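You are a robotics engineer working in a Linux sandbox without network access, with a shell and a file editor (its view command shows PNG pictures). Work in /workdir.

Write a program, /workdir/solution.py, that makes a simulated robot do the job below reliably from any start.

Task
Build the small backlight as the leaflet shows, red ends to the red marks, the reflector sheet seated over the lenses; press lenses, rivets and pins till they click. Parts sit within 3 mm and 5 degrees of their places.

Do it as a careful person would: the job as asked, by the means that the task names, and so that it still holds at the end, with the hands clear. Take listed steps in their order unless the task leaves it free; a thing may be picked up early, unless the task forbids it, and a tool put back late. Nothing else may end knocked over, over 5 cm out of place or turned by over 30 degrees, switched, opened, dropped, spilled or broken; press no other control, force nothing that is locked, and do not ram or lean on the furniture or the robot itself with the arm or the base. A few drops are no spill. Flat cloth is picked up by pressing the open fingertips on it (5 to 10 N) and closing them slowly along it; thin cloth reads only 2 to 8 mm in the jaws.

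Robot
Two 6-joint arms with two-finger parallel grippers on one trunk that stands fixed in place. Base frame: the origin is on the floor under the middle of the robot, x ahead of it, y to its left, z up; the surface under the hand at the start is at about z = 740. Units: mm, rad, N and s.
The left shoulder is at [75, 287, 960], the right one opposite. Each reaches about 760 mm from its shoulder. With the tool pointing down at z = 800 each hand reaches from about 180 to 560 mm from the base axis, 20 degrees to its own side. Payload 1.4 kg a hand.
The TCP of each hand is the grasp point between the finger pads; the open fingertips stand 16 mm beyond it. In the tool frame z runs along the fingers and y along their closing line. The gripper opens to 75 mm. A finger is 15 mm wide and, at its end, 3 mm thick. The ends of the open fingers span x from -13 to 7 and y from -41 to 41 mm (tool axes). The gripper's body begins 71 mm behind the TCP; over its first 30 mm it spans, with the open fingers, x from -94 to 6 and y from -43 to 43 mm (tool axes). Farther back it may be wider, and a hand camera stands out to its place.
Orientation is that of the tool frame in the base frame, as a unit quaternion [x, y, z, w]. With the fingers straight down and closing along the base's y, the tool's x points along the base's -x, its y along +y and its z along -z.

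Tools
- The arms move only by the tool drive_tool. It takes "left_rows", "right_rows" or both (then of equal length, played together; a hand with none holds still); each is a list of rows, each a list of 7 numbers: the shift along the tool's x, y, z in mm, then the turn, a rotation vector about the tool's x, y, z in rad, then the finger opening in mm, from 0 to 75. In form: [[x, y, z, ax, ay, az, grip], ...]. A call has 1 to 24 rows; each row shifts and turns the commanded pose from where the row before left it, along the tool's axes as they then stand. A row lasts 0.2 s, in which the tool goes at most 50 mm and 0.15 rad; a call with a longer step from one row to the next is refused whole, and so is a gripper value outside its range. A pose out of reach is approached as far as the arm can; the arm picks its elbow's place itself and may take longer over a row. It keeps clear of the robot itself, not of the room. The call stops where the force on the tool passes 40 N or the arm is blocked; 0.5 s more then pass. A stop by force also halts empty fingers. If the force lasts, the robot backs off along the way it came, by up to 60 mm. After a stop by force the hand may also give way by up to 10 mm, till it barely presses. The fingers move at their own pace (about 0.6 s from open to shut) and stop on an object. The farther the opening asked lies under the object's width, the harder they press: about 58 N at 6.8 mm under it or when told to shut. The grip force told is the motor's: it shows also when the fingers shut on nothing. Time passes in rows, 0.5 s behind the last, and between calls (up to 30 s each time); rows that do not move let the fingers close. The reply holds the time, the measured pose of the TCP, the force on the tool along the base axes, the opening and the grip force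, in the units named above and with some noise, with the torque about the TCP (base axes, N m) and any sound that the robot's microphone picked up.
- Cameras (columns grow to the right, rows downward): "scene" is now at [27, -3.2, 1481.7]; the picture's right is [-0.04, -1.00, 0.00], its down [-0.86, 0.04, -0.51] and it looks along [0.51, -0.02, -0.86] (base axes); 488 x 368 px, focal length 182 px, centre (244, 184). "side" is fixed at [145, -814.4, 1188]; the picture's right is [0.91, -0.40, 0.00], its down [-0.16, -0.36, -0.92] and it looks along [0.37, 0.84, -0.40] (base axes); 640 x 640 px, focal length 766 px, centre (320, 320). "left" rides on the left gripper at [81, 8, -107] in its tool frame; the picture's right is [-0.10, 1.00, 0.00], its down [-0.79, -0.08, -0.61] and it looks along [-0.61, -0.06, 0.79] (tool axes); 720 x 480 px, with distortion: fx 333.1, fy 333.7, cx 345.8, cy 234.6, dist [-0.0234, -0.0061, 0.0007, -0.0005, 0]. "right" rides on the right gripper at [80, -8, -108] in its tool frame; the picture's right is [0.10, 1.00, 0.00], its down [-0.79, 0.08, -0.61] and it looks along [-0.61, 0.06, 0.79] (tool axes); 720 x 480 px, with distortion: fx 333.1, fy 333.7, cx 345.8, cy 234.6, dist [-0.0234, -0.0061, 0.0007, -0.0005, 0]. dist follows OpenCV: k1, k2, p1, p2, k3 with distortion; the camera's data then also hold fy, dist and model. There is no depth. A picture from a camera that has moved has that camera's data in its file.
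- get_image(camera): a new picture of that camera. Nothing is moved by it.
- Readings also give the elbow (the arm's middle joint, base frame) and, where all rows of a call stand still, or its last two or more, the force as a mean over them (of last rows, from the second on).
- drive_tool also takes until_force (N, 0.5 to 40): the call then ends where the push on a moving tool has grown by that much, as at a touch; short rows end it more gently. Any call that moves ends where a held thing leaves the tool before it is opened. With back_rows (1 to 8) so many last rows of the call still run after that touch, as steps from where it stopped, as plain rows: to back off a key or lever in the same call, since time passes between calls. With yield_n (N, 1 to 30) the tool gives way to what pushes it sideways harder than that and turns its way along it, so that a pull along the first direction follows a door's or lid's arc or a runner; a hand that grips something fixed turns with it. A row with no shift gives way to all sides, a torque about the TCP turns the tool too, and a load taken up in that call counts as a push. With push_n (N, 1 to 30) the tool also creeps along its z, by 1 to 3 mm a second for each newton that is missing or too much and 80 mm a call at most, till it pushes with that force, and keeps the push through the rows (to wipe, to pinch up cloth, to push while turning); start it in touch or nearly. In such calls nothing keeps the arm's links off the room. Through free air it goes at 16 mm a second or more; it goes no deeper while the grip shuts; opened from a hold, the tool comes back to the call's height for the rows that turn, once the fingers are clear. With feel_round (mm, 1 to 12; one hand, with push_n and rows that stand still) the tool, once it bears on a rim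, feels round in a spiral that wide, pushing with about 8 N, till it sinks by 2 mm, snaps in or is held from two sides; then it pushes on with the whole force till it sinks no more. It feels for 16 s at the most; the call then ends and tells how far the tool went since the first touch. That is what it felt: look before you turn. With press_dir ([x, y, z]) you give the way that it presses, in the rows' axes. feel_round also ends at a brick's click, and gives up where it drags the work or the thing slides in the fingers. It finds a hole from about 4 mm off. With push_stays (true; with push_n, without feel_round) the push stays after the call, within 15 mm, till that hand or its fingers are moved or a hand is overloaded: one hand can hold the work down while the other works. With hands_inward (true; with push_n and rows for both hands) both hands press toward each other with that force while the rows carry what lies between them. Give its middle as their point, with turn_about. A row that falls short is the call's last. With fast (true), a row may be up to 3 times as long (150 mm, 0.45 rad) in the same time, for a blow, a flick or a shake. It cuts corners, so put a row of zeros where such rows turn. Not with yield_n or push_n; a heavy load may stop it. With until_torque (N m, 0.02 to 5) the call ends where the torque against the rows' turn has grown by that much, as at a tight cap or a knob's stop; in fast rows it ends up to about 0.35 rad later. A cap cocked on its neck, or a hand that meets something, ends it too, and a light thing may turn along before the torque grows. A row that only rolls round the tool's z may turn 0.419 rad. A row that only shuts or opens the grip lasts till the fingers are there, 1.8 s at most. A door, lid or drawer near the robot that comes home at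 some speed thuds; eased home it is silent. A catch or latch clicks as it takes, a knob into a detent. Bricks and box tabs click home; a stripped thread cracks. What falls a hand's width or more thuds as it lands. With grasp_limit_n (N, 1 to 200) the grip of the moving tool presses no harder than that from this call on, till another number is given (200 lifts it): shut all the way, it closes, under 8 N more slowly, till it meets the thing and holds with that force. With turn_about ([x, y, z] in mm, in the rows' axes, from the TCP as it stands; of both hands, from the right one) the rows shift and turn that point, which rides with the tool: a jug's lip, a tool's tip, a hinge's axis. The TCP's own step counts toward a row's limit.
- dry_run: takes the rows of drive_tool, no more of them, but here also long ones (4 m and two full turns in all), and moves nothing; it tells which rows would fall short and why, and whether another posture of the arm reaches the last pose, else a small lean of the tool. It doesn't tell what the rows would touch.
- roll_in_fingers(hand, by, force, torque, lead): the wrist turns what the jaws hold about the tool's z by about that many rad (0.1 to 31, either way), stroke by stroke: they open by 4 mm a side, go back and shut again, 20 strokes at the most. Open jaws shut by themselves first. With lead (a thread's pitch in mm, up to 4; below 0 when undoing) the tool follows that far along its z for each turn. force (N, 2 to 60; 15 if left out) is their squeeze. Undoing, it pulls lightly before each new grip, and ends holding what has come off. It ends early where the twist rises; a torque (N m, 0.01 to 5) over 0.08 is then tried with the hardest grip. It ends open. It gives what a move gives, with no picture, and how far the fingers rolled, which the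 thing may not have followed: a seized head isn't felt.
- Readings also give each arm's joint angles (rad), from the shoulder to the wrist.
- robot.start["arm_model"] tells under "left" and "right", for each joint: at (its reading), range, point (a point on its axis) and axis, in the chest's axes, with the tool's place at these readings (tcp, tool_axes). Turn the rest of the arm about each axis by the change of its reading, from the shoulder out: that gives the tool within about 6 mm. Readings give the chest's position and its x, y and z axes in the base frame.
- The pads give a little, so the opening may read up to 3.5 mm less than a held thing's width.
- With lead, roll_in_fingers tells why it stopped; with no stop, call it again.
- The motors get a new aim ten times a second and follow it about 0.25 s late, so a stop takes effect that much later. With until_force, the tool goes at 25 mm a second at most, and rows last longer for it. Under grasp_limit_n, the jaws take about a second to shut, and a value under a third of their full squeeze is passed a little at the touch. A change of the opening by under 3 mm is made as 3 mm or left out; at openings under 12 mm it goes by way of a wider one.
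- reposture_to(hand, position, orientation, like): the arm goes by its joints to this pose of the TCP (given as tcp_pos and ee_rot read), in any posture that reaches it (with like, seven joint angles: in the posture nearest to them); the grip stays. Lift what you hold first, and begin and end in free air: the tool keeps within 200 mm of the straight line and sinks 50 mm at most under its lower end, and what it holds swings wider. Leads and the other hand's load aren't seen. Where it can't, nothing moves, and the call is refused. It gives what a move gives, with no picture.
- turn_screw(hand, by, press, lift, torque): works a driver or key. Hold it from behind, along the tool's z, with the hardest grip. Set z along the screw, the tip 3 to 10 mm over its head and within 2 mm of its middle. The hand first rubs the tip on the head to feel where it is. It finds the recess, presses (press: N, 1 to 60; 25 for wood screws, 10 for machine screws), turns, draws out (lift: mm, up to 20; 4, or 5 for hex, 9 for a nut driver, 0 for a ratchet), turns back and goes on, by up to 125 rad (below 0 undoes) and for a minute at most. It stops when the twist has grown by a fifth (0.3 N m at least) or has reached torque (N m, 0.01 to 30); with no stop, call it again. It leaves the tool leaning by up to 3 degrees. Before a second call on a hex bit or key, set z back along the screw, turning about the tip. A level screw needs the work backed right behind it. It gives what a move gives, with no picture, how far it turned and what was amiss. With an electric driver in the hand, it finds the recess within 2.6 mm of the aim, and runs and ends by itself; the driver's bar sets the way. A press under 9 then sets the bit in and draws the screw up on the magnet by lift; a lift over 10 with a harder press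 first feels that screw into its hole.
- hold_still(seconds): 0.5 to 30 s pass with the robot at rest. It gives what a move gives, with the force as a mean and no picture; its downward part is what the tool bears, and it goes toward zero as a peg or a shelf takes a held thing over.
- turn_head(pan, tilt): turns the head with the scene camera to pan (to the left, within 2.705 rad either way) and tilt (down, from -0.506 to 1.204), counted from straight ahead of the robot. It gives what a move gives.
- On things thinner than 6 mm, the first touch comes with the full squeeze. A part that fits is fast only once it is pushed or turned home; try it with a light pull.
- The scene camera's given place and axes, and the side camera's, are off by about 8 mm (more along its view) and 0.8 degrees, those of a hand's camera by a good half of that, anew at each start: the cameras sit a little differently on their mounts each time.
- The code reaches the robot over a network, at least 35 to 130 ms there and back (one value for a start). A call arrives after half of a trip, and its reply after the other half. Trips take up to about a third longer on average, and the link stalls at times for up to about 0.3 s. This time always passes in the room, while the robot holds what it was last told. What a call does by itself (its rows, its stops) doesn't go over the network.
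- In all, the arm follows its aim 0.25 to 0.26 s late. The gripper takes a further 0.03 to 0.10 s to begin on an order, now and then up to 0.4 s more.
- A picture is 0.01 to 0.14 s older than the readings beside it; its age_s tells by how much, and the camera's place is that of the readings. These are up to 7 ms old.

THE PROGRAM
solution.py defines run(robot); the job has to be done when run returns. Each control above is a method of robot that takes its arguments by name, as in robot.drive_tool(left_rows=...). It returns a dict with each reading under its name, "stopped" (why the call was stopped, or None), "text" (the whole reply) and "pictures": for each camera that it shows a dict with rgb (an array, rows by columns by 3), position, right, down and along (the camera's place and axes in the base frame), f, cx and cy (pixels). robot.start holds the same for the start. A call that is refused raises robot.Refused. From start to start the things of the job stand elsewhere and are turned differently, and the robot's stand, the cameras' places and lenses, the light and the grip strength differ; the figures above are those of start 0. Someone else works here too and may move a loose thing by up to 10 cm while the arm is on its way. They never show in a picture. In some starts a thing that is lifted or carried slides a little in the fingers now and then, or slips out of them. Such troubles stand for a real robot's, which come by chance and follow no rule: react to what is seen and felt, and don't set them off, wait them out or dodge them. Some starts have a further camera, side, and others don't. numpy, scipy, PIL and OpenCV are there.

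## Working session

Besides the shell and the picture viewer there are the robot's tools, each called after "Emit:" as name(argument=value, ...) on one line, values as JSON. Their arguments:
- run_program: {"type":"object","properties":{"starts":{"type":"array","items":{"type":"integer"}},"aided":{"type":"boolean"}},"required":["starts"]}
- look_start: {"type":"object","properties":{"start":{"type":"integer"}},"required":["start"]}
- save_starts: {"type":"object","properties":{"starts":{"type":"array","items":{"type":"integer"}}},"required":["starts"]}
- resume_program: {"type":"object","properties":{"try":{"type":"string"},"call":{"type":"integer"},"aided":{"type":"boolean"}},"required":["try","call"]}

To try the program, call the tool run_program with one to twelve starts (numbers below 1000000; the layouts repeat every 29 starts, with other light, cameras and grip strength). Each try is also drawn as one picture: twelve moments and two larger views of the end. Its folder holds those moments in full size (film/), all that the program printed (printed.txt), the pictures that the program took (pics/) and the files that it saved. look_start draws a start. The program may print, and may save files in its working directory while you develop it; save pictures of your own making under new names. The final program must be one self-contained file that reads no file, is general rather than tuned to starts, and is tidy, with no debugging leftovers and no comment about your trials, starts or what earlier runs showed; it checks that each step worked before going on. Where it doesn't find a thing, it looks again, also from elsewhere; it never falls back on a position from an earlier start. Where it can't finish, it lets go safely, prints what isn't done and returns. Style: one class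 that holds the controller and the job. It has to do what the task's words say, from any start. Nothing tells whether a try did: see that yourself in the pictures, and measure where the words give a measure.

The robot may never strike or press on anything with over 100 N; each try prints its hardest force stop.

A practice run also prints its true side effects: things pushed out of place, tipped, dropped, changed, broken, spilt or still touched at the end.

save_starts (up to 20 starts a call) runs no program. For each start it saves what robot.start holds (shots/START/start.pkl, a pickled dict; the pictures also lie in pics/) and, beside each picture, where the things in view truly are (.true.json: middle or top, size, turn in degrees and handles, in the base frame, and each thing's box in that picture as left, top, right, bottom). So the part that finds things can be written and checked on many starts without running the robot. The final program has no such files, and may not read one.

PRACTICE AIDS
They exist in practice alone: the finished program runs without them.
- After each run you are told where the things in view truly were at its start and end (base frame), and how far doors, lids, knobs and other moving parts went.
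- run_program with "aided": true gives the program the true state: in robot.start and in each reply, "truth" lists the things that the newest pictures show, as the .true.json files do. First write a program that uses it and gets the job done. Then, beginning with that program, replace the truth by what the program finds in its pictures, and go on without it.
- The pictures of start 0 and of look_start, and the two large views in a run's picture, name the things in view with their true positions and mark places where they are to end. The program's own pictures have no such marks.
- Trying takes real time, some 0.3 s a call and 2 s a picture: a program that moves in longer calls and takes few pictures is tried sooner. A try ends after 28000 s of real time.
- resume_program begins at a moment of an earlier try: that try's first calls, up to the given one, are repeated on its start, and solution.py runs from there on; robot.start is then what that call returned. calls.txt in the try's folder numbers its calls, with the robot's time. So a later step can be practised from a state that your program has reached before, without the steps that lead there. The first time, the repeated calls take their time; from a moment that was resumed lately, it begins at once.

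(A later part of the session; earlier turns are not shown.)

```bash
cd /workdir && cat src/60_job*
```

```text
    # -------------------------------------------------------------- handling

    def approach(self, hand, target, tool, above):
        """Comes to hover over the pose that `tool()` gives, and makes sure that the target is there."""
        self.hover(hand, tool(), above)
        view = self.look(hand, target)
        if target is None or target.seen:
            return view
        if not self.inspect(target, [hand]):
            raise Setback(f"the {target.kind} is not where it was")
        self.hover(hand, tool(), above)
        return self.look(hand)

    def pick(self, carry):
        """Takes up a part.

        A lens on its post has to be taken too low to be pressed on with that hold.
        Fingers that come at a pin askew open wider on one side, to pass its spike.
        """
        hand, part = carry.hand, carry.part
        arm, way = self.arms[hand], HANDLING[part.kind]
        pinch = part.kind == "sheet"
        on_post = part.kind == "lens" and tuple(part.rest[:3, 3]) in LENS_POSTS
        askew = carry.grasp[2, 1] * (part.kind in PROFILES and self.is_upright(part))
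        wider = 8 * carry.grasp[2, 1] * (part.kind == "pin")

        def tool(back=0.0):
            return self.pose_of(part) @ carry.grasp @ shift(0, wider, -back * pinch)

        arm.grip = way.around + 2 * abs(wider) - 5 * abs(askew)
        self.loosen(part, 1.2 * ANY_SHIFT * (part.parent is None))
        self.approach(hand, part, lambda: tool(30), 15 if pinch else 35)
        self.go(hand, self.lifted(hand, tool(20), 2.5 * (not pinch)))
        self.look(hand, part)
        self.go(hand, shift(z=-DEEPER * on_post) @ tool(), (1, 1, 0.8 if self.is_upright(part) else 0.5), 10)
        if part.kind == "strip":
            self.move(hand, shift(z=-DEEPER) @ tool())
        if abs(wider) > 1:
            arm.grip, wider = arm.grip - 2 * abs(wider), 0
            self.move(hand, tool())
        self.set_grip(hand, 0, way.squeeze)
        if not -2.5 < arm.width - way.width < (2.5 if carry.stop.seat else 6):
            self.set_grip(hand, way.around)
            part.examined = False
            raise Setback(f"the {part.kind} did not come into the jaws")
        off = inverse(self.tool_pose(hand)) @ tool()
        x, _, z = apply(off, FINGERTIPS)
        in_hand = shift(x, 0, z) @ turn(y=turn_of(off)[1]) @ shift(*-FINGERTIPS) @ inverse(carry.grasp)
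        self.put(part, in_hand, IN_THE_PINCH if pinch else 0.2 * IN_THE_JAWS, hand=hand)
        arm.held, part.badly_held, part.seat = part, on_post or not carry.final, None
        self.rise(hand, 40)
        if not carry.stop.seat and not on_post:
            self.check_load(self.look(hand))

    def check_load(self, view):
        """Sees whether the part has slid in the fingers, and fails if it is gone."""
        arm = self.arms[view.hand]
        part = arm.held
        if arm.width < HANDLING[part.kind].width - 2.5 or (part.kind == "sheet" and not self.shows_sheet(view, part)):
            part.examined = False
            raise Setback(f"the {part.kind} has slipped")
        if part.kind != "lens":
            askew = part.kind in PROFILES and abs(part.rest[1, 2]) > 0.1
            self.loosen(part, 1.5 * (ASKEW if askew else IN_THE_JAWS))
            seen = self.track(view, part, 5 if part.kind == "sheet" else 2)
            if not seen and part.kind in PROFILES and self.has_swung(view, part):
                raise Setback(f"the {part.kind} has turned in the fingers")

    def has_swung(self, view, part):
        """Looks whether a round part lies quite differently in the jaws, and if so, notes how."""
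        held, middle = self.local_pose(part), MIDDLE[part.kind] * UP
        poses = [shift(*apply(held, middle)) @ turn(y=angle * DEG) @ shift(*-middle) for angle in range(0, 360, 10)]
        fits = [self.fit_outline(view, part.kind, self.tool_pose(view.hand) @ pose, 25) for pose in poses]
        alike = np.array(poses)[:, :3, 2] @ held[:3, 2]
        merits = np.array([fit.share * fit.merit for fit in fits]) * (1 + 0.2 * alike + 0.4 * (alike > 0.92))
        swung = merits.max() > 0.45 and alike[merits.argmax()] <= 0.92
        if swung:
            self.put(part, poses[merits.argmax()], 3 * IN_THE_JAWS, hand=view.hand)
            self.track_outline(view, part)
            part.badly_held = True
        return swung

    def deliver(self, carry):
        """Brings the held part to a stop and lets go of it, unless it doesn't go home there."""
        hand, part, stop = carry.hand, carry.part, carry.stop

        def tool(height, aside=(0, 0)):
            return shift(*aside, height) @ self.pose_of(stop.parent) @ carry.end @ inverse(self.local_pose(part))

        target = self.chain(stop.parent)[-1] if stop.parent and part.kind != "sheet" else None
        self.check_load(self.approach(hand, target, lambda: tool(stop.above), 30))
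        self.go(hand, tool(stop.above + 2))
        if stop.seat or stop.above > 10:
            self.check_load(self.look(hand))
        if stop.seat and HANDLING[part.kind].push:
            if not self.press_home(hand, tool):
                part.badly_held = True
                self.failures += 1
                return self.rise(hand, 35)
        else:
            self.go(hand, tool(stop.above), (0.7, 0.7, 3), 3 * (stop.above > 10))
            self.go(hand, tool(stop.drop + 0.5))
            self.move(hand, tool(stop.drop - 1.5), still=0)
        self.let_go(hand, carry.end, stop.parent)
        part.seat = stop.seat
        if stop.seat and part.kind in MARKS:
            self.check_seat(part)
        elif stop.seat and not self.clicked:
            part.seat = None
            raise Setback(f"the {part.kind} has come off again")

    def press_home(self, hand, tool):
        """Presses the held part into its seat, after a miss where that most likely still is; tells whether it went."""
        arm = self.arms[hand]
        part, way = arm.held, HANDLING[arm.held.kind]

        def off_seat():
            return apply(self.tool_pose(hand), FINGERTIPS) - apply(tool(0), FINGERTIPS)

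        def is_home():
            return off_seat()[2] < 4.5 and (self.clicked or part.kind not in PROFILES)

        offsets = np.moveaxis(np.mgrid[-20:21, -20:21], 0, -1) / 4
        belief = (1 + (length(offsets) / 2.2) ** 2 + (offsets @ tool(0)[:2, 1] / 1.5) ** 2) ** -2
        for attempt in range(6):
            aim = offsets.reshape(-1, 2)[ndimage.gaussian_filter(belief, 2.5).argmax()]
            self.go(hand, tool(way.above, aim), (0.7, 0.7, 2), 3)
            if attempt % 2:
                self.check_load(self.look(hand))
            self.clicked, unloaded, height, push = False, arm.force[2], way.above - 4, 0
            self.go(hand, tool(height, aim), (0.5, 0.5, 3), 3)
            landed, most = off_seat()[:2], way.push * (1 + 0.13 * min(attempt, 2))
            while not is_home() and height > -12 and push < 40 and length(off_seat()[:2] - landed) < 5:
                borne = arm.force[2] - unloaded
                if borne > most or (borne > 12 and off_seat()[2] + GIVE * borne > 6.5):
                    break
                if borne < 4 and not push:
                    height -= 5 if height > 0 else 3
                else:
                    push += np.clip(most - borne, 4, 11)
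                self.move(hand, tool(height, aim), 1, push)
            if push:
                self.move(hand, tool(height, aim), 0)
            for thing in [self.pan] + self.all_of("strip"):
                self.loosen(thing, 0.3 * ON_THE_LEVEL)
            if is_home():
                return True
            belief *= 1 - 0.93 * np.exp(-(length(offsets - (landed + aim) / 2) / 1.3) ** 4)
        return False

    def let_go(self, hand, pose, parent):
        arm = self.arms[hand]
        part = arm.held
        self.set_grip(hand, HANDLING[part.kind].loose)
        arm.held = None
        self.put(part, pose, ON_THE_LEVEL, parent)
        if not self.is_upright(part):
            on_its_side = self.lying(part.kind, np.arctan2(pose[1, 2], pose[0, 2]) / DEG, 90)
            self.put(part, shift(*apply(pose, MIDDLE[part.kind] * UP)[:2], TABLE) @ on_its_side, 2 * ON_THE_LEVEL)
        if part.kind == "sheet":
            self.go(hand, self.tool_pose(hand) @ shift(z=-30))
        self.rise(hand, 35)

    def check_seat(self, part):
        """Measures whether a strip or the sheet lies flat in its seat."""
        self.loosen(part, np.array([2, 2, 3, 3 * (part.kind == "sheet"), 3, 2]))
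        seen = self.inspect(part)
        corners = self.body(part.kind)
        off = np.abs(apply(self.local_pose(part), corners) - apply(part.rest, corners)).max(0)
        if not seen or np.any(off > (2.5, 2.5, 3)):
            part.seat, part.examined = None, seen
            raise Setback(f"the {part.kind} is not in its seat")
        self.put(part, part.rest, 0.5 * ON_THE_LEVEL, self.pan)

    def count_seated(self):
        """Looks whether all round parts that were fitted are still there."""
        unseen = [part for part in self.all_of(*PROFILES) if part.seat]
        for distance, twist, lean in VIEWPOINTS * 2:
            middle = np.mean([self.pose_of(part)[:3, 3] for part in unseen], 0)
            view = self.look(self.aim_at(middle, distance, twist=twist, lean=lean), self.pan)
            unseen = [part for part in unseen if self.fit_outline(view, part.kind, self.pose_of(part), 4).share < 0.55]
            if not unseen:
                return
        for thing in unseen if self.pan.seen else [self.pan]:
            thing.examined, thing.seat = False, None
        raise Setback(f"a {unseen[0].kind} is missing from its seat")

    def withdraw(self):
        """Gets the hands clear after a setback, and notes what they have lost."""
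        for hand, arm in self.arms.items():
            part = arm.held
            lost = self.has_lost()
            if apply(self.tool_pose(hand), FINGERTIPS)[2] < TABLE + CRUISE:
                self.rise(hand, 35)
            if part:
                self.drive(hand, [], still=3)
            if part and (lost or not part.examined or arm.width < HANDLING[part.kind].width - 2.5):
                arm.held, part.examined = None, False
                self.put(part, shift(*self.pose_of(part)[:2, 3], TABLE), ON_THE_LEVEL)
                self.set_grip(hand, 20)
        for part in self.all_of(*PROFILES):
            if not part.examined:
                self.last_loss = self.pose_of(part)[:2, 3]
                self.forget(part)

    def take_stock(self):
        """Finds again the large things that are not where they were."""
        view = self.overview()
        (sheet,) = self.all_of("sheet")
        for thing in sorted(self.all_of(*MARKS), key=lambda thing: thing is not sheet):
            hidden = thing is not sheet and not sheet.seat and np.any(self.footprint(sheet, -15) & self.footprint(thing))
            if thing.hand or thing.seat or hidden:
                continue
            moved = all(length((pose - self.pose_of(thing))[:2, 3]) > 25 for pose in self.locate(view, thing.kind))
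            if (moved or not thing.examined) and not (thing.examined and self.inspect(thing)):
                self.find_large(thing, view)

    # --------------------------------------------------------------- the job

    def free_seats(self, kind):
        return [seat for seat in SEATS[kind] if all(part.seat != seat for part in self.all_of(kind))]

    def next_pair(self, kind):
        """The free seat that is the hardest to reach, and the part that is best brought there."""
        seat = max(self.free_seats(kind), key=lambda seat: min(
            length(apply(self.pose_of(self.pan), seat) - SHOULDER[hand]) for hand in HANDS))
        loose = [part for part in self.all_of(kind) if not part.seat]
        if not loose:
            raise Setback(f"a {kind} is not to be found")
        return seat, min(loose, key=lambda part: (not part.hand, self.plan(part, seat, False).cost, self.pose_of(part)[0, 3]))

    def fit_one(self, kind):
        """Brings one part of a kind to its seat."""
        loose = [part for part in self.all_of(kind) if not part.seat]
        if kind in self.lacking() and (not loose or self.failures == 1) and not any(part.hand for part in loose):
            self.search([kind])
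        seat, part = self.next_pair(kind)
        for _ in range(7):
            if not part.hand:
                self.pick(self.next_carry(part, seat))
            self.deliver(self.next_carry(part, seat))
            if part.seat:
                return
        raise Setback(f"a {kind} does not get to its place")

    def build(self):
        self.survey()
        for kind in HANDLING:
            while self.free_seats(kind):
                try:
                    if self.failures:
                        self.withdraw()
                        self.take_stock()
                    self.fit_one(kind)
                    self.failures = 0
                    if kind in PROFILES and not self.free_seats(kind):
                        self.count_seated()
                except (Setback, self.robot.Refused) as setback:
                    print("Setback:", setback)
                    self.setbacks, self.failures = self.setbacks + 1, self.failures + 1
                    if self.failures > MOST_FAILURES:
                        raise
        self.make_room_for(None)
```

```bash
cd /workdir && cat src/40_motion* src/45_plan*
```

```text
    # ---------------------------------------------------------------- motion

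    def drive(self, hand, poses, still=2, pace=48, **options):
        """Sends the commanded pose along `poses`, by at most `pace` mm a row."""
        arm = self.arms[hand]
        path = [arm.command]
        for pose in poses:
            start, step = path[-1], inverse(path[-1]) @ pose
            settling = np.nan_to_num(np.ptp(self.elbow_error(hand, self.backward(hand, np.array([start, pose])))))
            count = int(max(length(step[:3, 3]) / pace, length(turn_of(step)) / 0.147, settling / ELBOW_SETTLING)) + 1
            path += [start @ part_of(step, k / count) for k in range(1, count + 1)]
        path += [path[-1]] * still
        for first in range(0, len(path) - 1, 24):
            part = path[first:first + 25]
            steps = [inverse(a) @ b for a, b in zip(part, part[1:])]
            rows = [[float(v) for v in (*step[:3, 3], *turn_of(step), arm.grip)] for step in steps]
            self.read(self.robot.drive_tool(**{hand + "_rows": rows}, **options))
            arm.command = part[-1]
            sounds = str(self.reading.get("heard"))
            if "snap" in sounds or "pop" in sounds:
                self.clicked = sounds.rfind("snap") > sounds.rfind("pop")
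            if self.reading["stopped"] or "out of reach" in self.reading["text"]:
                arm.command, arm.lag = self.forward(hand, arm.joints), np.eye(4)
            if self.has_lost() and not arm.held and len(poses) < 2:
                return self.drive(hand, poses, still, pace)
            if self.reading["stopped"]:
                raise Setback(self.reading["stopped"])

    def has_lost(self):
        return "left the tool" in str(self.reading["stopped"])

    def note_landing(self, hand):
        """The arm lands a little off its command. Most of that recurs in the next move, a little of it for good."""
        arm = self.arms[hand]
        miss = inverse(arm.command) @ self.forward(hand, arm.joints)
        arm.command, arm.lag = arm.command @ part_of(miss, 0.05), part_of(miss, 0.65)

    def set_grip(self, hand, opening, force=None):
        self.arms[hand].grip = float(opening)
        self.drive(hand, [], still=1, **({"grasp_limit_n": force} if force else {}))

    def sweep(self, hand, start, end):
        """Postures from one to another, a row apart; a large load is carried at half the speed."""
        held = self.arms[hand].held
        probe = [self.forward(hand, q) for q in np.linspace(start, end, 7)]
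        rows = max(max(length(b[:3, 3] - a[:3, 3]) / 45, length(turn_of(inverse(a) @ b)) / 0.14)
                   for a, b in zip(probe, probe[1:]))
        return list(np.linspace(start, end, int(rows * (12 if held and held.kind in MARKS else 6)) + 2)[1:])

    def evade(self, hand, joints, heights):
        """This posture, or the nearest higher or more folded one in which hand and load clear these heights."""
        arm = self.arms[hand]
        balls, pose = self.hand_balls(hand, arm.grip), self.tool_pose(hand, joints)
        if arm.held:
            load = apply(self.local_pose(arm.held), self.body(arm.held.kind))
            balls = np.vstack([balls, np.pad(load, ((0, 0), (0, 1)))])
        if self.clearance(heights, pose, balls) > 0:
            return joints
        about = shift(*pose[:3, 3]) @ turn(z=joints[0])
        poses = about @ [shift(-back, 0, up) @ turn(y=-lean * DEG) for up, back, lean in EVASIONS] @ inverse(about) @ pose
        postures = self.joints_for(hand, poses)
        costs = EVASIONS @ [1, 1.5, 4] - 50 * np.minimum(self.clearance(heights, poses, balls), 0) + 0 * postures[:, 0]
        return joints if np.isnan(costs).all() else postures[np.nanargmin(costs)]

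    def travel(self, hand, joints):
        """Goes to a posture, over the low things and round the tall ones."""
        heights = self.height_map() + 8
        start, end = self.arms[hand].joints, self.evade(hand, joints, ndimage.maximum_filter(heights, 9))
        heights = np.maximum(ndimage.maximum_filter(heights, 31), TABLE + CRUISE)
        way = [self.evade(hand, q, heights) for q in [start] + self.sweep(hand, start, end)[:-1]]
        self.drive(hand, [self.forward(hand, q) for q in way + [end] if q is not start])
        self.note_landing(hand)

    def posture_for(self, hand, pose):
        """The joint readings for a pose; at the very end of its reach the arm may stay 2 mm short."""
        inward = (SHOULDER[hand] - pose[:3, 3])[:2]
        for short in range(3):
            joints = self.joints_for(hand, shift(*short * inward / length(inward)) @ pose)
            if not np.isnan(joints).any():
                return joints
        raise Setback(f"out of the {hand} arm's reach")

    def move(self, hand, pose, still=2, push=0):
        """Commands the tool straight to a pose nearby, and the joints so far beyond it as to press down with `push`."""
        joints = self.posture_for(hand, pose)
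        levers = slopes(lambda q: apply(self.tool_pose(hand, q), FINGERTIPS), joints)[1][2]
        command = self.forward(hand, joints - push * levers / JOINT_STIFFNESS) @ inverse(self.arms[hand].lag)
        self.drive(hand, [command], still, 14)

    def go(self, hand, pose, tolerance=(0.5, 0.5, 0.5), tries=1):
        """Moves through free air, and again as long as the fingertips land too far from their place."""
        for attempt in range(tries):
            miss = apply(self.tool_pose(hand), FINGERTIPS) - apply(pose, FINGERTIPS)
            if length(miss / tolerance) < 0.85 + 0.15 * attempt:
                break
            self.move(hand, pose)
            self.note_landing(hand)

    def lifted(self, hand, tool, most, least=0):
        """A tool pose raised as far as the arm allows; open fingers keep to their plane, to clear what is between them."""
        closing = tool[:3, 1] * (self.arms[hand].grip > 20)
        way = (UP - closing * closing[2]) / max(1 - closing[2] ** 2, 0.5)
        poses = np.array([shift(*height * way) for height in np.linspace(most, least, 8)]) @ tool
        return poses[np.argmin(np.isnan(self.joints_for(hand, poses)[:, 0]))]

    def rise(self, hand, by):
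        """Lifts a hand straight up or, at the end of the arm's range, from the shoulder."""
        pose = self.lifted(hand, self.tool_pose(hand), by, by / 3)
        if np.isnan(self.joints_for(hand, pose)).any():
            joints = self.arms[hand].joints + by / 450 * np.array([0, -1, 0, 1, 0, 0])
            self.drive(hand, [self.forward(hand, np.clip(joints, JOINT_LOW + 0.02, JOINT_HIGH - 0.02))], pace=14)
        else:
            self.go(hand, pose)

    def hover(self, hand, tool, above):
        """Travels to above a tool pose, high enough for the camera to look down on the spot."""
        camera = (tool @ self.arms[hand].mount)[2, 3] - apply(tool, FINGERTIPS)[2]
        height = max(above, min(95 - camera, 65 * length(tool[:2, 1]) ** 2))
        self.make_room_for(hand)
        self.travel(hand, self.posture_for(hand, self.lifted(hand, tool, height, above)))

    def take_posture(self, hand, outward, reach, height, lean):
        """Goes to a pose that is given from the shoulder, with angles in degrees."""
        heading = outward * DEG * np.sign(SHOULDER[hand][1])
        place = SHOULDER[hand][:2] + reach * np.array([np.cos(heading), np.sin(heading)])
        joints = self.backward(hand, shift(*place, height) @ pointing_down(heading, lean * DEG))
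        if np.abs(joints - self.arms[hand].joints).max() > 0.1:
            self.travel(hand, joints)

    def make_room_for(self, hand):
        for other in HANDS:
            if other != hand:
                self.take_posture(other, *PARKED)

    def aim_at(self, point, distance, hands=HANDS, twist=0, lean=0):
        """Brings a hand's camera to where it sees a point past fingers and rims; tells which hand."""
        walls = ndimage.maximum_filter(self.height_map(without=self.all_of(*PROFILES)), 7)
        heights, offers = np.maximum(ndimage.maximum_filter(walls, 9) + 15, TABLE + CRUISE), []
        foot = np.r_[point[:2], self.on_map(walls, point) + 6]
        ways = np.array(list(itertools.product(range(-105, 106, 15), range(-20, 51, 5), (16, 26), (0, 40, 80))))
        for hand in hands:
            arm = self.arms[hand]
            heading = np.arctan2(*(point - SHOULDER[hand])[1::-1])
            tools = np.array([shift(*point) @ pointing_down(heading + a * DEG, b * DEG)
                              @ shift(*-apply(arm.mount @ turn(x=above * DEG), (distance + farther) * UP))
                              for a, b, above, farther in ways])
            sights = (tools @ arm.mount)[:, None, :3, 3] - foot
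            rays = foot + sights / length(sights)[..., None] * np.arange(2, 90, 3)[:, None]
            hidden = np.maximum(self.on_map(walls, rays) - rays[..., 2], 0).max(1)
            costs = (self.efforts(hand, tools, arm.grip, heights) + 2 * hidden
                     + length((ways - [twist, lean, 16, 0]) / [25, 12, 10, 30]) ** 2)
            offers.append((costs.min(), hand, tools[costs.argmin()]))
        cost, hand, tool = min(offers)
        if np.isinf(cost):
            if distance > 400:
                raise Setback("no hand can look there")
            return self.aim_at(point, distance + 100, hands, twist, lean)
        self.make_room_for(hand)
        self.travel(hand, self.joints_for(hand, tool))
        return hand

    # -------------------------------------------------------------- planning

    def body(self, kind):
        """Points on the surface of a thing, in its own axes."""
        if kind in PROFILES:
            return np.array([(r * np.cos(a), r * np.sin(a), z) for r, z in PROFILES[kind] for a in np.arange(8) * 45 * DEG])
        grid = np.array(list(itertools.product(np.linspace(-1, 1, 13), np.linspace(-1, 1, 7)))) * HALF_SIZE[kind]
        top = self.relief(kind, *grid.T)
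        return np.vstack([np.c_[grid, top], np.c_[grid, top - top.min()]])

    @staticmethod
    def relief(kind, x, y):
        """The height of a large thing's top, in its own axes."""
        wall = np.maximum(np.abs(x) - 141, np.abs(y) - 66) * 0.82
        if kind == "board":
            bars = (np.abs(np.abs(x) - 85) < 7) & (y > 11)
            posts = np.any([np.hypot(x - a, y - b) < 8 for a, b, _ in LENS_POSTS], 0)
            holes = np.any([np.hypot(x - a, y - b) < 4 for a, b in MARKS[kind][:, :2]], 0)
            return BOARD_TOP + 10 * bars + 9 * posts - holes
        return {"pan": np.clip(PAN_FLOOR + wall, PAN_FLOOR + 3 * (np.abs(np.abs(y) - 32) > 20), PAN_RIM),
                "sheet": np.clip(wall, 0, 27), "strip": np.full(x.shape, 3.0)}[kind]

    def height_map(self, without=()):
        heights = self.fixtures.copy()
        for thing in self.things:
            if thing.hand or any(thing is other for other in without):
                continue
            pose = self.pose_of(thing)
            reach = int((30 if thing.kind in PROFILES else 220) / MAP_CELL)
            middle = np.clip((pose[:2, 3] - MAP_CORNER) // MAP_CELL, reach, np.array(MAP_SHAPE) - reach).astype(int)
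            window = tuple(slice(m - reach, m + reach) for m in middle)
            cells = MAP_CELLS[window]
            if thing.kind in PROFILES:
                slant = length(pose[:2, 2])
                axis = apply(pose, PROFILES[thing.kind][:, 1:] * UP)
                top = np.max([(length(cells - point[:2]) < radius + 2.5 + 3 * slant) * (point[2] + radius * slant)
                              for point, radius in zip(axis, PROFILES[thing.kind][:, 0])], 0)
            else:
                local = (cells - pose[:2, 3]) @ pose[:2, :2]
                top = (np.all(np.abs(local) < np.add(HALF_SIZE[thing.kind], 2), -1)
                       * (pose[2, 3] + self.relief(thing.kind, local[..., 0], local[..., 1])))
            heights[window] = np.maximum(heights[window], top)
        return heights

    @staticmethod
    def on_map(grid, points):
        cells = np.clip((points[..., :2] - MAP_CORNER) / MAP_CELL, 0, np.array(MAP_SHAPE) - 1).astype(int)
        return grid[cells[..., 0], cells[..., 1]]

    def hand_balls(self, hand, opening):
        finger = FINGER_BALLS + [0, opening / 2, 0, 0]
        camera = np.c_[apply(self.arms[hand].mount, CAMERA_BALLS[:, :3]), CAMERA_BALLS[:, 3]]
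        return np.vstack([finger, finger * [1, -1, 1, 1], HAND_BALLS, camera])

    def clearance(self, heights, poses, balls):
        points = apply(poses, balls[:, :3])
        return (points[..., 2] - balls[:, 3] - self.on_map(heights, points)).min(-1)

    @staticmethod
    def side_grasp(lean, low, ahead=None):
        """The tool round a part that stands on its origin, the fingers' lowest corner at height `low`."""
        corner = np.array([5.0 if lean >= 0 else -6.1, 0, 16])
        if ahead is None:
            ahead = -corner[0] * max(1 - abs(lean) / (45 if lean >= 0 else 30), -0.3)
        return shift(ahead, 0, low) @ pointing_down(0, lean * DEG) @ shift(*-corner)

    @staticmethod
    def centred_grasp(height, lean, roll=0):
        """The tool with the pads' ends well round the point at this height on a part's axis."""
        return shift(z=height) @ turn(x=roll * DEG) @ pointing_down(0, lean * DEG) @ shift(-0.5, 0, -12.3)

    def grasps(self, part):
        """Ways to hold a part: the tool in the part's axes, a price, and whether the part can be fitted so."""
        low = HANDLING[part.kind].low
        if part.kind == "strip":
            ways = [(shift(x) @ turn(z=heading) @ self.side_grasp(lean, low), (lean / 40) ** 2 + abs(x) / 50, True)
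                    for x in (-60, -15, 15, 60) for heading in (0, np.pi) for lean in range(-25, 51, 5)]
        elif part.kind == "sheet":
            walls = [shift(x, -99, 27) @ turn(z=np.pi / 2) for x in (-80, -40, 0, 40, 80)] + [shift(-174, 0, 27)]
            ways = [(wall @ pointing_down(0, 50.6 * DEG) @ turn(z=side * np.pi / 2) @ shift(z=SHEET_BITE)
                     @ turn(y=swing * DEG) @ shift(z=-16), (swing / 30) ** 2 + length(wall[:2, 3]) / 40, True)
                    for wall in walls for side in (-1, 1) for swing in range(-30, 46, 15)]
        else:
            ways = [(self.side_grasp(lean, low), ((lean - 8) / 30) ** 2 + 0.04 * max(lean - 40, 0) ** 2, True)
                    for lean in range(-28, 57, 4)]
        if part.kind in ("rivet", "pin") and self.is_upright(part):
            ways += [(self.centred_grasp(MIDDLE[part.kind], lean, sign * roll), 9 + (roll / 12) ** 2, False)
                     for lean in range(50, 63, 2) for roll in (15, 25, 30, 35, 40, 45) for sign in (-1, 1)]
        elif part.kind in ("rivet", "pin"):
            ways += [(self.side_grasp(lean, 10, ahead=-2.5 * np.sign(lean) * (lean < 0)), 3, True)
                     for lean in (-42, -40, -38, -36, 54, 56, 58, 60)]
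            ways += [(self.centred_grasp(MIDDLE[part.kind], side + lean), 2, False)
                     for side in (90, 180, 270) for lean in (-49, 49, *range(-52, 53, 13))]
            askew = ((13.5, 14, 5), (13.5, 27, 7), (13.5, 45, 16), (9, 90, 14))[:4 if part.kind == "rivet" else 2]
            ways += [(self.centred_grasp(height, side + lean, sign * roll), price, False) for height, roll, price in askew
                     for side in (90, 270) for lean in (40, 44, 48, 52) for sign in (-1, 1)]
        if self.is_inverted(part):
            underside = shift(z=PROFILES[part.kind][-1, 1]) @ turn(y=np.pi)
            ways += [(underside @ self.side_grasp(lean, 2, -1.5 * np.sign(lean)), 2, False) for lean in range(-33, 55, 3)]
        if part.hand:
            ways.append((inverse(self.local_pose(part)), 0, not part.badly_held))
        poses, prices, final = map(np.array, zip(*ways))
        variety = np.random.default_rng(self.failures + part.index[0]).uniform(0, min(2 * self.failures, 9), len(prices))
        return Record(poses=poses, prices=prices + variety, final=final)

    def is_upright(self, part):
        return self.pose_of(part)[2, 2] > 0.9

    def is_inverted(self, part):
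        return self.pose_of(part)[2, 2] < -0.9

    @staticmethod
    def symmetries(kind):
        count = {"strip": 1, "sheet": 2}.get(kind, 36)
        return np.array([turn(z=2 * np.pi * k / count) for k in range(count)])

    def efforts(self, hand, tools, opening, heights, slack=0):
        """How awkward each of these tool poses is; infinite if out of reach or in collision."""
        joints = self.joints_for(hand, tools)
        able = ~np.isnan(joints[..., 0] + self.joints_for(hand, shift(z=40) @ tools)[..., 0])
        joints = joints[able]
        balls = self.hand_balls(hand, opening)
        room = self.clearance(heights, tools[able], balls[balls[:, 3] >= 2])
        sight = np.linspace([*self.arms[hand].mount[:3, 3], 2], [*FINGERTIPS, 9], 25)[:-6]
        tight = self.joint_room(hand, joints) - [0, 0, 0.06, 0, 0, 0] * (joints < 0)
        effort = (np.sum(np.exp(-tight / [0.1, 0.1, 0.2, 0.1, 0.1, 0.1]), 1) * 6 + 4 * np.exp(-np.abs(room) / 4)
                  + 0.3 * joints[:, 5] ** 2 + 5 * (self.clearance(heights, tools[able], sight) < 0))
        graze = 3 * slack + 4 * np.abs(tools[able][:, 2, 1])
        clear = ((self.clearance(heights, tools[able], balls) > -graze) & (room > -slack)
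                 & (tight.min(1) > 0.03 * (1 - slack)))
        efforts = np.full(able.shape, np.inf)
        efforts[able] = np.where(clear, effort, np.inf)
        return efforts

    @staticmethod
    def stop_at(pose, parent=None, price=0.0, above=3.0, drop=0.0, seat=None, tipped=0):
        """A pose on a part's way, and how far above it the part is lined up and let go.

        A part that is let go while `tipped` settles into the pose of the stop listed that many places earlier.
        """
        return Record(pose=pose, parent=parent, price=price, above=above, drop=drop, seat=seat, tipped=tipped)

    def stop_at_seat(self, kind, seat):
        parent, pose = self.pan, shift(*seat)
        if kind == "lens":
            parent = next(strip for strip in self.all_of("strip") if strip.seat and strip.seat[1] == seat[1])
            pose = shift(*np.subtract(seat, parent.seat))
        return self.stop_at(pose, parent, 0, HANDLING[kind].above, HANDLING[kind].drop, seat)

    def rate(self, stop, part, grasps, heights, slack):
        """Adds to a stop, for each hand and grasp, the best turn of the part about its axis and the cost."""
        turns, way = self.symmetries(part.kind), HANDLING[part.kind]
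        stop.place = self.pose_of(stop.parent) @ stop.pose
        lift = stop.drop if part.hand or part.kind != "strip" else 0
        tools = shift(z=lift) @ stop.place @ turns[:, None] @ grasps.poses
        efforts = np.array([self.efforts(hand, tools, way.loose if stop.seat else way.around, heights, slack)
                            for hand in HANDS])
        if part.kind == "sheet":
            efforts[np.isnan([self.joints_for(hand, tools @ shift(z=-40))[..., 0] for hand in HANDS])] = np.inf
        stop.turns, stop.costs = turns[efforts.argmin(1)], efforts.min(1) + (grasps.prices + stop.price) / 2
        if stop.seat:
            stop.costs[:, ~grasps.final] = np.inf
        return stop

    def plan(self, part, seat, relays=True, slack=0):
        """The next carry that brings a part to a seat, if need be by way of resting places."""
        heights, grasps = self.height_map(without=[part]), self.grasps(part)
        stops = [self.stop_at(self.pose_of(part)), self.stop_at_seat(part.kind, seat)]
        here, *stops = (self.rate(stop, part, grasps, heights, slack) for stop in stops)
        if part.hand:
            here.costs[:], here.turns[:] = np.inf, np.eye(4)
            here.costs[HANDS.index(part.hand), -1] = 0
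        if relays and (here.costs + stops[0].costs).min() > RELAY_COST + 3:
            stops += [self.rate(stop, part, grasps, heights, slack) for stop in self.resting_places(part, heights)]
        costs = np.array([stop.costs + length((stop.place - stops[0].place)[:2, 3]) / 400 for stop in stops])
        onward = np.where(np.arange(len(stops)) == 0, 0, 1000.0 if part.hand else np.inf)[:, None, None]
        for _ in range(4):
            relayed = (costs + (costs + onward).min(0)).min((1, 2), keepdims=True) + RELAY_COST
            onward = np.minimum(onward, relayed[[k - stop.tipped for k, stop in enumerate(stops)]])
        total = here.costs + costs + onward
        stop, hand, grasp = np.unravel_index(total.argmin(), total.shape)
        return Record(part=part, cost=total.min(), hand=HANDS[hand], stop=stops[stop], final=grasps.final[grasp],
                      grasp=here.turns[hand, grasp] @ grasps.poses[grasp],
                      end=stops[stop].pose @ stops[stop].turns[hand, grasp] @ inverse(here.turns[hand, grasp]))

    def next_carry(self, part, seat):
        """Plans with full clearances, and where that leaves no way, with tighter ones."""
        for slack in (0, 0.5, 1)[2 * bool(part.hand):]:
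            carry = self.plan(part, seat, slack=slack)
            if np.isfinite(carry.cost):
                return carry
        raise Setback(f"no hand can bring a {part.kind} to its place")

    def footprint(self, thing, margin=0):
        pose = self.pose_of(thing)
        return np.all(np.abs((MAP_CELLS - pose[:2, 3]) @ pose[:2, :2]) < np.add(HALF_SIZE[thing.kind], margin), -1)

    @staticmethod
    def spread_out(usable, apart):
        """Usable points of the map within easy reach, at least so far apart."""
        points, chosen = MAP_CELLS[usable & (MAP_REACH > 220) & (MAP_REACH < 600)], []
        while len(points):
            chosen.append(points[length(points - [330, 0]).argmin()])
            points = points[length(points - chosen[-1]) > apart]
        return chosen

    def resting_places(self, part, heights):
        """The stops at which a part can be put down for a while."""
        if part.kind in MARKS:
            poses = []
            for heading in np.arange(0, 180, 30) * DEG:
                offsets = np.moveaxis(np.mgrid[-110:111, -110:111], 0, -1) * MAP_CELL @ turn(z=heading)[:2, :2]
                shape = np.all(np.abs(offsets) < np.add(HALF_SIZE[part.kind], 12), -1).astype(np.float32)
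                blocked = cv2.filter2D((~self.table | (heights > TABLE)).astype(np.float32), -1, shape)
                poses += [shift(*point, TABLE) @ turn(z=heading + flip) for point in self.spread_out(blocked < 0.5, 80)[:5]
                          for flip in (0, np.pi)[:3 - len(self.symmetries(part.kind))]]
            return [self.stop_at(pose, above=6, drop=2.5) for pose in poses]
        (board,), (sheet,) = self.all_of("board"), self.all_of("sheet")
        ground = ndimage.minimum_filter(self.table, 31) & ~self.footprint(self.pan) & ~self.footprint(sheet)
        level = ndimage.maximum_filter(heights, 27) - ndimage.minimum_filter(heights, 11) < 0.5
        steady = self.is_upright(part) and not part.badly_held
        stops = [self.stop_at(shift(*point, self.on_map(heights, point)), price=3 if steady else 8)
                 for point in self.spread_out(ground & level, 70)[:25]]
        if part.kind == "lens":
            snug = [self.stop_at(shift(x, 0, PAN_RAILS), self.pan) for x in LED_STEPS]
        else:
            snug = [self.stop_at(shift(*hole), board, above=12, drop=1.5) for hole in BOARD_HOLES]
        stops += [stop for stop in snug if self.is_vacant(apply(self.pose_of(stop.parent), stop.pose[:3, 3]), part)]
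        if self.is_upright(part) and (part.kind == "lens" or not part.hand):
            return stops
        roomy = ground & (ndimage.maximum_filter(heights, 41) < TABLE + 0.5)
        stops += [self.stop_at(shift(*point, TABLE) @ self.lying(part.kind, heading, 90 + 8 * tipped),
                               price=3 + 3 * tipped ** 2, tipped=tipped)
                  for point in self.spread_out(roomy, 130)[:5] for heading in range(0, 360, 45)
                  for tipped in range(3 if self.is_inverted(part) else 1)]
        return stops + [self.stop_at(shift(z=16) @ stop.pose, price=80) for stop in stops[-12:] if part.hand]
```

```bash
cd /workdir && cat tmp/t_drop.py tmp/t_full.py tmp/bn2.py tmp/a30.py; cat tmp/t_res.py | head -60
```

```text
_run=run
P_DROP={'strip':.3,'lens':.25,'sheet':.45,'rivet':.3,'pin':.3}
def run(robot):
    global MOST_FAILURES
    MOST_FAILURES=5
    r=Spy(robot); trace(r,NAMES); rng=np.random.default_rng(int(robot.start['pictures']['scene']['rgb'].sum()))
    B=BacklightBuilder; f=B.fit_one; st=Record(armed=False,fix={},n=0)
    def fit_one(b,kind):
        try: f(b,kind)
        except Setback as e:
            if 'to be found' in str(e): raise KeyboardInterrupt
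            raise
    B.fit_one=fit_one
    tr=B.travel
    def travel(b,hand,joints):
        p=b.arms[hand].held; st.armed=bool(p) and not b.failures and rng.random()<P_DROP[p.kind]
        try: tr(b,hand,joints)
        finally: st.armed=False
    B.travel=travel
    dt=r.drive_tool
    def drive_tool(**k):
        key=next(x for x in k if x.endswith('_rows')); h=key[:-5]; rows=k[key]; b=r.b
        if h in st.fix:
            D=st.fix.pop(h); dt(**{key:[[*map(float,D[:3,3]),*map(float,turn_of(D)),0.]]})
        if not st.armed: return dt(**k)
        st.armed=False; n=rng.integers(0,max(len(rows)-2,1)); C=b.arms[h].command; kind=b.arms[h].held.kind
        rows=[x[:6]+[x[6] if j<n else 32.] for j,x in enumerate(rows[:n+3])]
        for x in rows: C=C@shift(*x[:3])@turn(*x[3:6])
        dt(**{key:rows}); o=dict(dt(**{key:[[0.]*7]})); b.read(o); st.fix[h]=inverse(C)@b.forward(h,b.arms[h].joints)
        r.get_image(camera='scene'); r.say('DROP',kind,b.pose_of(b.arms[h].held)[:3,3].round(),[(t['centre'],t['yaw'],t['tilt']) for t in r.truth or [] if kind in t['name'] and (kind in MARKS or b.is_vacant(np.array(t['centre']),b.arms[h].held))])
        o['stopped']='fake: the held thing left the tool'; return o
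    r.drive_tool=drive_tool
    try: _run(r)
    except KeyboardInterrupt: print('dev stop')
    except Exception: r.say(traceback.format_exc()); print(traceback.format_exc())
    r.save()
_run=run
def run(robot):
    global MOST_FAILURES
    MOST_FAILURES=4
    r=Spy(robot); trace(r,NAMES)
    f=BacklightBuilder.fit_one
    def fit_one(b,kind):
        try: f(b,kind)
        except Setback as e:
            if 'to be found' in str(e): raise KeyboardInterrupt
            raise
    BacklightBuilder.fit_one=fit_one
    try: _run(r)
    except KeyboardInterrupt: print('dev stop')
    except Exception: r.say(traceback.format_exc()); print(traceback.format_exc())
    r.save()
from rp import *
BENCH=pickle.load(open('/workdir/tmp/bench2.pkl','rb'))
b=BacklightBuilder.__new__(BacklightBuilder)
def load(e):
    b.__dict__.update(pickle.loads(zlib.decompress(e.state))); vs=copy.deepcopy(e.views)
    for v in vs: v.rgb=v.rgb.astype('f4'); v.free=v.free.astype('f4')
    return vs
def crop(v,p,s=30,z=120):
    return cv2.resize(cv2.getRectSubPix(v.rgb.astype('u1'),(2*s,2*s),tuple(map(float,b.project(v,p)))),(z,z),interpolation=cv2.INTER_CUBIC)
def sheet(ims,n=12):
    while len(ims)%n: ims.append(ims[0]*0)
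    save('m',np.vstack([np.hstack(ims[k:k+n]) for k in range(0,len(ims),n)]))
from bn2 import *
def tensor(view,sc,ch=3):
    shade = cv2.GaussianBlur(np.log(view.rgb + 25), (0, 0), 0.9)
    shade = np.dstack([shade, ch * (shade[..., 1] - shade[..., 0])])
    across, down = (cv2.Sobel(shade, -1, *order, scale=1 / 8) for order in ((1, 0), (0, 1)))
    t = np.dstack([(across * across - down * down).sum(2), 2 * (across * down).sum(2)])
    size = length(t) + 1e-9
    view.edges = t * (view.free * np.tanh(np.sqrt(size) / sc) / size)[..., None]
sc=float(sys.argv[1]); C=[]
for n,e in enumerate(BENCH):
    if not e.unk and n%2: continue
    vs=load(e)
    if 'lens' not in b.lacking(): continue
    for v in vs: tensor(v,sc)
    G=b.height_map(without=b.all_of(*PROFILES)); on=np.any([b.footprint(t) for t in b.all_of('pan','board','sheet')],0)&(length(MAP_CELLS-e.p[:2])<80)
    G=np.minimum(G,TABLE+12); v=vs[0]; M=b.materials(v); got=[]
    for xy in MAP_CELLS[::12,::12][on[::12,::12]]:
        foot=np.r_[xy,b.on_map(G,xy)]; s=v.focal[0]/length(foot-v.camera[:3,3])
        a,m=b.search_outline(v,'lens',shift(*foot),14*s)
        if m<.3: continue
        px=b.project(v,foot+4.5*UP)+a; best=None
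        for z in (0,11,22):
            f=b.point_at(v,px,TABLE+z+4.5)[0]-4.5*UP
            F=[b.fit_outline(w,'lens',shift(*f),3*s) for w in vs]
            if best is None or F[0].merit+F[1].merit>best[0]: best=(F[0].merit+F[1].merit,f,F)
        _,f,F=best
        if not b.is_vacant(f) or any(length(f-g)<5 for g in got): continue
        got.append(f); pts=b.project(v,f+b.body('lens')*[.6,.6,1])
        tp=[t for c,(k,t) in e.truth.items() if k=='lens' and length((c-f)[:2])<7]
        C.append(Record(n=n,f=f,tp=tp,m=[x.merit for x in F],s=[x.share for x in F],pl=b.sample(M['white']+M['grey']-M['black'],pts).mean(),ims=[crop(w,f+4.5*UP) for w in vs]))
pickle.dump(C,open(f'c{sc}.pkl','wb'))
for name,fn in (('m',lambda c:np.mean(c.m)),('ms',lambda c:np.mean(np.multiply(c.m,c.s)))):
    print(sc,name,'TP',np.sort([fn(c) for c in C if c.tp==[0]])[:9],'FP',np.sort([fn(c) for c in C if not c.tp and c.pl>.9])[::-1][:9])

def run(robot):
    r=Spy(robot); trace(r,NAMES); rng=np.random.default_rng(1)
    try:
        b=restore(r,'032_start173',419)
        for kind in ('pin','rivet'):
          for part,seat in zip(b.all_of(kind),SEATS[kind]):
            try:
                b.pick(b.next_carry(part,seat)); c=b.next_carry(part,seat); h=c.hand; a=b.arms[h]
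            except Setback: b.withdraw(); continue
            T=shift(z=42)@b.pose_of(c.stop.parent)@c.end@inverse(b.local_pose(part))
            back=(b.tool_pose(h)-T)[:3,3]*[1,1,0]; back/=length(back)
            b.travel(h,b.posture_for(h,shift(*back*70)@T)); a.grip=30
            b.drive(h,[b.forward(h,b.posture_for(h,T))],1,rng.uniform(15,48))
            p=T[:3,3].copy(); p[2]=752; a.held=None; b.forget(part); b.set_grip(h,20); r.say('DROP',kind,p)
            h=b.aim_at(p,210,twist=-45,lean=10); b.look(h); b.look(b.aim_at(p,210,[h],twist=60,lean=30))
            print(kind,p.round(),[(t['centre'],t['yaw'],t['tilt']) for t in r.truth if kind in t['name']])
        for p in ([474,300,752],[474,160,752]):
            p=np.array(p,float); h=b.aim_at(p,210,twist=45,lean=10); b.look(h); b.look(b.aim_at(p,210,[h],twist=-60,lean=30))
        b.look(b.aim_at(np.array([474,230,740.]),380,lean=10)); b.overview()
    except Exception: r.say(traceback.format_exc()); print(traceback.format_exc())
    r.save()
```

```bash
cd /workdir && grep -n "def " src/10_kin.py src/20_filter.py src/30_vision.py | cut -c1-130; sed -n '/def photo/,/def /p' src/30_vision.py; sed -n '/def turn_to/,/def /p' src/20_filter.py src/30_vision.py; cat devlib.py | head -80; cat sm.sh dv.sh exc.sh
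```

```text
src/10_kin.py:4:    def forward(hand, joints):
src/10_kin.py:13:    def backward(hand, poses):
src/10_kin.py:19:        def aside(axis):
src/10_kin.py:34:    def joint_errors(joints, errors):
src/10_kin.py:42:    def end_errors(hand, errors):
src/10_kin.py:46:    def tool_pose(self, hand, joints=None, errors=None):
src/10_kin.py:53:    def joints_for(self, hand, poses):
src/10_kin.py:61:    def elbow_error(self, hand, joints):
src/10_kin.py:67:    def joint_room(self, hand, joints):
src/20_filter.py:3:    def add_states(self, spread):
src/20_filter.py:10:    def anchor(self, hand):
src/20_filter.py:20:    def add_thing(self, kind, pose, spread, parent=None):
src/20_filter.py:27:    def forget(self, thing):
src/20_filter.py:30:    def put(self, thing, pose, spread, parent=None, hand=None):
src/20_filter.py:40:    def loosen(self, thing, spread):
src/20_filter.py:45:    def local_pose(self, thing, state=None):
src/20_filter.py:50:    def pose_of(self, thing, state=None):
src/20_filter.py:56:    def chain(self, thing):
src/20_filter.py:60:    def all_of(self, *kinds):
src/20_filter.py:63:    def turn_to(self, view):
src/20_filter.py:77:    def expectation(self, view, thing, points, at=None):
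src/20_filter.py:83:        def pixels(values):
src/20_filter.py:93:    def forecast(self, view, thing, points):
src/20_filter.py:98:    def absorb(self, view, thing, points, pixels, noise, normals=None):
src/20_filter.py:122:    def place_camera(self, view):
src/20_filter.py:126:    def associate(expected, covariance, candidates):
src/30_vision.py:3:    def photo(self, hand):
src/30_vision.py:11:    def project(view, points, camera=None):
src/30_vision.py:24:    def point_at(view, pixels, height):
src/30_vision.py:33:    def sample(image, pixels):
src/30_vision.py:39:    def free_pixels(self, view):
src/30_vision.py:49:    def steps_across(self, image, pixels, normals, reach):
src/30_vision.py:58:    def nearest_peaks(offsets, values):
src/30_vision.py:67:    def finger_outline(self, view, mount):
src/30_vision.py:79:    def calibrate_mount(self, views):
src/30_vision.py:86:        def mount(values):
src/30_vision.py:121:    def find_discs(self, view, pose, mark, reach):
src/30_vision.py:145:        def mean(image, kernel=window):
src/30_vision.py:159:    def match_marks(self, view, pose, marks, expected, covariance):
src/30_vision.py:170:    def track_marks(self, view, thing, least):
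src/30_vision.py:182:    def open_marks(self, thing):
    def photo(self, hand):
        view = optics_of(self.robot.get_image(camera=hand)["pictures"][hand])
        view.hand, view.joints, view.opening = hand, self.arms[hand].joints, self.arms[hand].width
        view.free = self.free_pixels(view)
        self.turn_to(view)
        return view

    @staticmethod
    def project(view, points, camera=None):
    def turn_to(self, view):
        """Readies the filter for a picture: the joints come to rest elsewhere in their play after each move."""
        arm = self.arms[view.hand]
        moved = np.abs(view.joints - arm.seen_at).max()
        keep = 0.95 if moved < 4e-4 else 0.6 * np.exp(-moved / 0.1)
        index = arm.index[PLAY]
        self.state[index] *= keep
        self.covariance[index, :] *= keep
        self.covariance[:, index] *= keep
        self.covariance[index, index] += (1 - keep ** 2) * ARM_SPREAD[PLAY] ** 2
        self.covariance[arm.index, arm.index] += (0.004 * ARM_SPREAD) ** 2
        arm.seen_at = view.joints
        self.place_camera(view)

    def expectation(self, view, thing, points, at=None):
import zlib, pickle, time, traceback, copy
np.set_printoptions(precision=2,suppress=True,linewidth=200)
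class Spy:
    limit=2700
    def __init__(s,robot):
        s.r=robot; s.start=robot.start; s.Refused=robot.Refused; s.log=[('start',None,robot.start,None)]; s.b=None; s.f=open('dev.txt','w'); s.t0=time.time(); s.t=0; s.depth=0; s.truth=robot.start.get('truth')
        s.stream=open('log.pkl','wb'); pickle.dump(s.log[0],s.stream)
    def say(s,*a): print(f'[{len(s.log)-1} {s.t:.0f}s]'+' '*s.depth,*a,file=s.f,flush=True)
    def __getattr__(s,name):
        def call(**k):
            if time.time()-s.t0>s.limit: raise KeyboardInterrupt
            o=getattr(s.r,name)(**k)
            st=None
            if name=='get_image' and s.b is not None: st=zlib.compress(pickle.dumps({a:v for a,v in s.b.__dict__.items() if a not in('robot','views','reading') and not callable(v)}),1)
            oo=dict(o); oo['pictures']={c:{**p,'rgb':cv2.imencode('.png',p['rgb'],[cv2.IMWRITE_PNG_COMPRESSION,1])[1]} for c,p in o.get('pictures',{}).items()}
            s.t=o.get('time_s',s.t)
            if name=='get_image': s.truth=o.get('truth')
            if o.get('heard'): s.say('HEARD',o['heard'])
            if o.get('stopped'): s.say('STOPPED',o['stopped'])
            s.log.append(None); pickle.dump((name,k,oo,st),s.stream); s.stream.flush(); return o
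        return call
    def save(s):
        s.say('real',round(time.time()-s.t0),'cpu',round(time.process_time()))
def load_log(run):
    f=open(f'/workdir/runs/{run}/log.pkl','rb'); L=[]
    try:
        while 1: L.append(pickle.load(f))
    except Exception: pass
    return L[0] if isinstance(L[0],list) else L
def upgrade(b):
    for a in b.arms.values():
        if len(a.index)==28: a.index=np.r_[a.index,b.add_states([1e-9])]
def restore(r,run,i):
    L=load_log(run)
    while L[i][3] is None: i-=1
    b=r.b=BacklightBuilder.__new__(BacklightBuilder); b.__dict__.update(pickle.loads(zlib.decompress(L[i][3]))); b.robot=r; upgrade(b); b.read(r.hold_still(seconds=.5))
    for h in HANDS: b.arms[h].command=b.forward(h,b.arms[h].joints); b.arms[h].lag=np.eye(4)
    return b
def brief(b,a):
    if isinstance(a,Record):
        if hasattr(a,'rest'): P=b.pose_of(a); return f'{a.kind}#{a.index[0]//6}{P[:3,3].round(1)}y{np.degrees(np.arctan2(P[1,0],P[0,0])):.0f}t{np.degrees(np.arccos(min(1,P[2,2]))):.0f}'
        if hasattr(a,'grasp'): return f'{a.hand} {brief(b,a.part)} cost{a.cost:.1f} lean{np.degrees(np.arccos(-a.grasp[2,2])):.0f} -> {a.stop.seat or a.end[:3,3].round()}'
        return 'rec'
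    if isinstance(a,np.ndarray): return str(a[:3,3].round(1) if a.shape==(4,4) else a.round(1))
    return '' if callable(a) else str(a)
def trace(r,names):
    for n in names:
        def mk(n,f):
            def g(b,*a,**k):
                r.b=b; r.say(n,*[brief(b,x) for x in a]); r.depth+=1
                try: return f(b,*a,**k)
                except Exception as e:
                    if not hasattr(e,'told'): e.told=1; r.say('EXC',repr(e))
                    raise
                finally: r.depth-=1
            return g
        if hasattr(BacklightBuilder,n): setattr(BacklightBuilder,n,mk(n,getattr(BacklightBuilder,n)))
    B=BacklightBuilder
    def wrapm(n,after,before=lambda *a,**k:None):
        f=getattr(B,n)
        def g(b,*a,**k):
            c=before(b,*a,**k); o=f(b,*a,**k); after(b,o,c,*a,**k); return o
        setattr(B,n,g)
    wrapm('add_thing',lambda b,o,c,*a,**k:r.say('+',brief(b,o)))
    seen=[]
    wrapm('absorb',lambda b,o,c,v,t,p,*a,**k:seen.append(f'{t.kind}#{t.index[0]//6}:{len(p)}/{np.median(o):.2f}/d{length((inverse(b.tool_pose(v.hand))@b.pose_of(t)-c)[:3,3]):.1f}'),lambda b,v,t,*a,**k:inverse(b.tool_pose(v.hand))@b.pose_of(t))
    def looked(b,o,c,hand,wanted=None,*a,**k): r.say('look',hand,wanted and (wanted.kind,bool(wanted.seen)) or '',*seen); seen.clear()
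    wrapm('look',looked)
    def loaded(b,o,c,v): h=b.arms[v.hand]; r.say('load w',h.width,b.state[h.held.index]*[1,1,1,57,57,57],*seen); seen.clear()
    wrapm('check_load',loaded)
    def moved(b,o,c,hand,pose,*a,**k): r.say('  mv',apply(pose,FINGERTIPS).round(1),'miss',(apply(b.tool_pose(hand),FINGERTIPS)-apply(pose,FINGERTIPS)).round(1),'F',b.arms[hand].force,'w',b.arms[hand].width)
    wrapm('move',moved)
    wrapm('set_grip',lambda b,o,c,hand,*a,**k:r.say('  grip',a,b.arms[hand].width,apply(b.tool_pose(hand),FINGERTIPS).round(1)))
NAMES='survey calibrate_camera inspect find_large learn_arm search examine pick deliver press_home let_go check_seat withdraw take_stock fit_one forget give_up count_seated'.split()
#!/bin/bash
# sm.sh RUN [pattern]: key events
grep -a "${2:-pick\|deliver\|load\|grip (0\|EXC\|HEARD\|STOP\|let_go\|+ pin\|search\|real}" runs/$1/dev.txt | tr -s ' ' | cut -c1-${3:-120}
#!/bin/bash
# dv.sh run [from to]: condensed log
if [ -n "$2" ]; then awk -v a=$2 -v b=$3 '{n=substr($1,2)+0} n>=a&&n<=b' runs/$1/dev.txt | sed 's/  */ /g' | cut -c1-${4:-170}; else
grep -E "EXC|HEARD [^s]|STOPPED|Trace|Error|real| \+ [rp]i|forget|give_up" runs/$1/dev.txt | sed 's/  */ /g' | cut -c1-170; fi
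#!/bin/bash
# exc.sh RUN [before] [max]: context of setbacks
grep -a -B${2:-12} -m${3:-4} "EXC" runs/$1/dev.txt | tr -s ' ' | sed 's/\[ /[/g;s/ \]/]/g' | cut -c1-140
```

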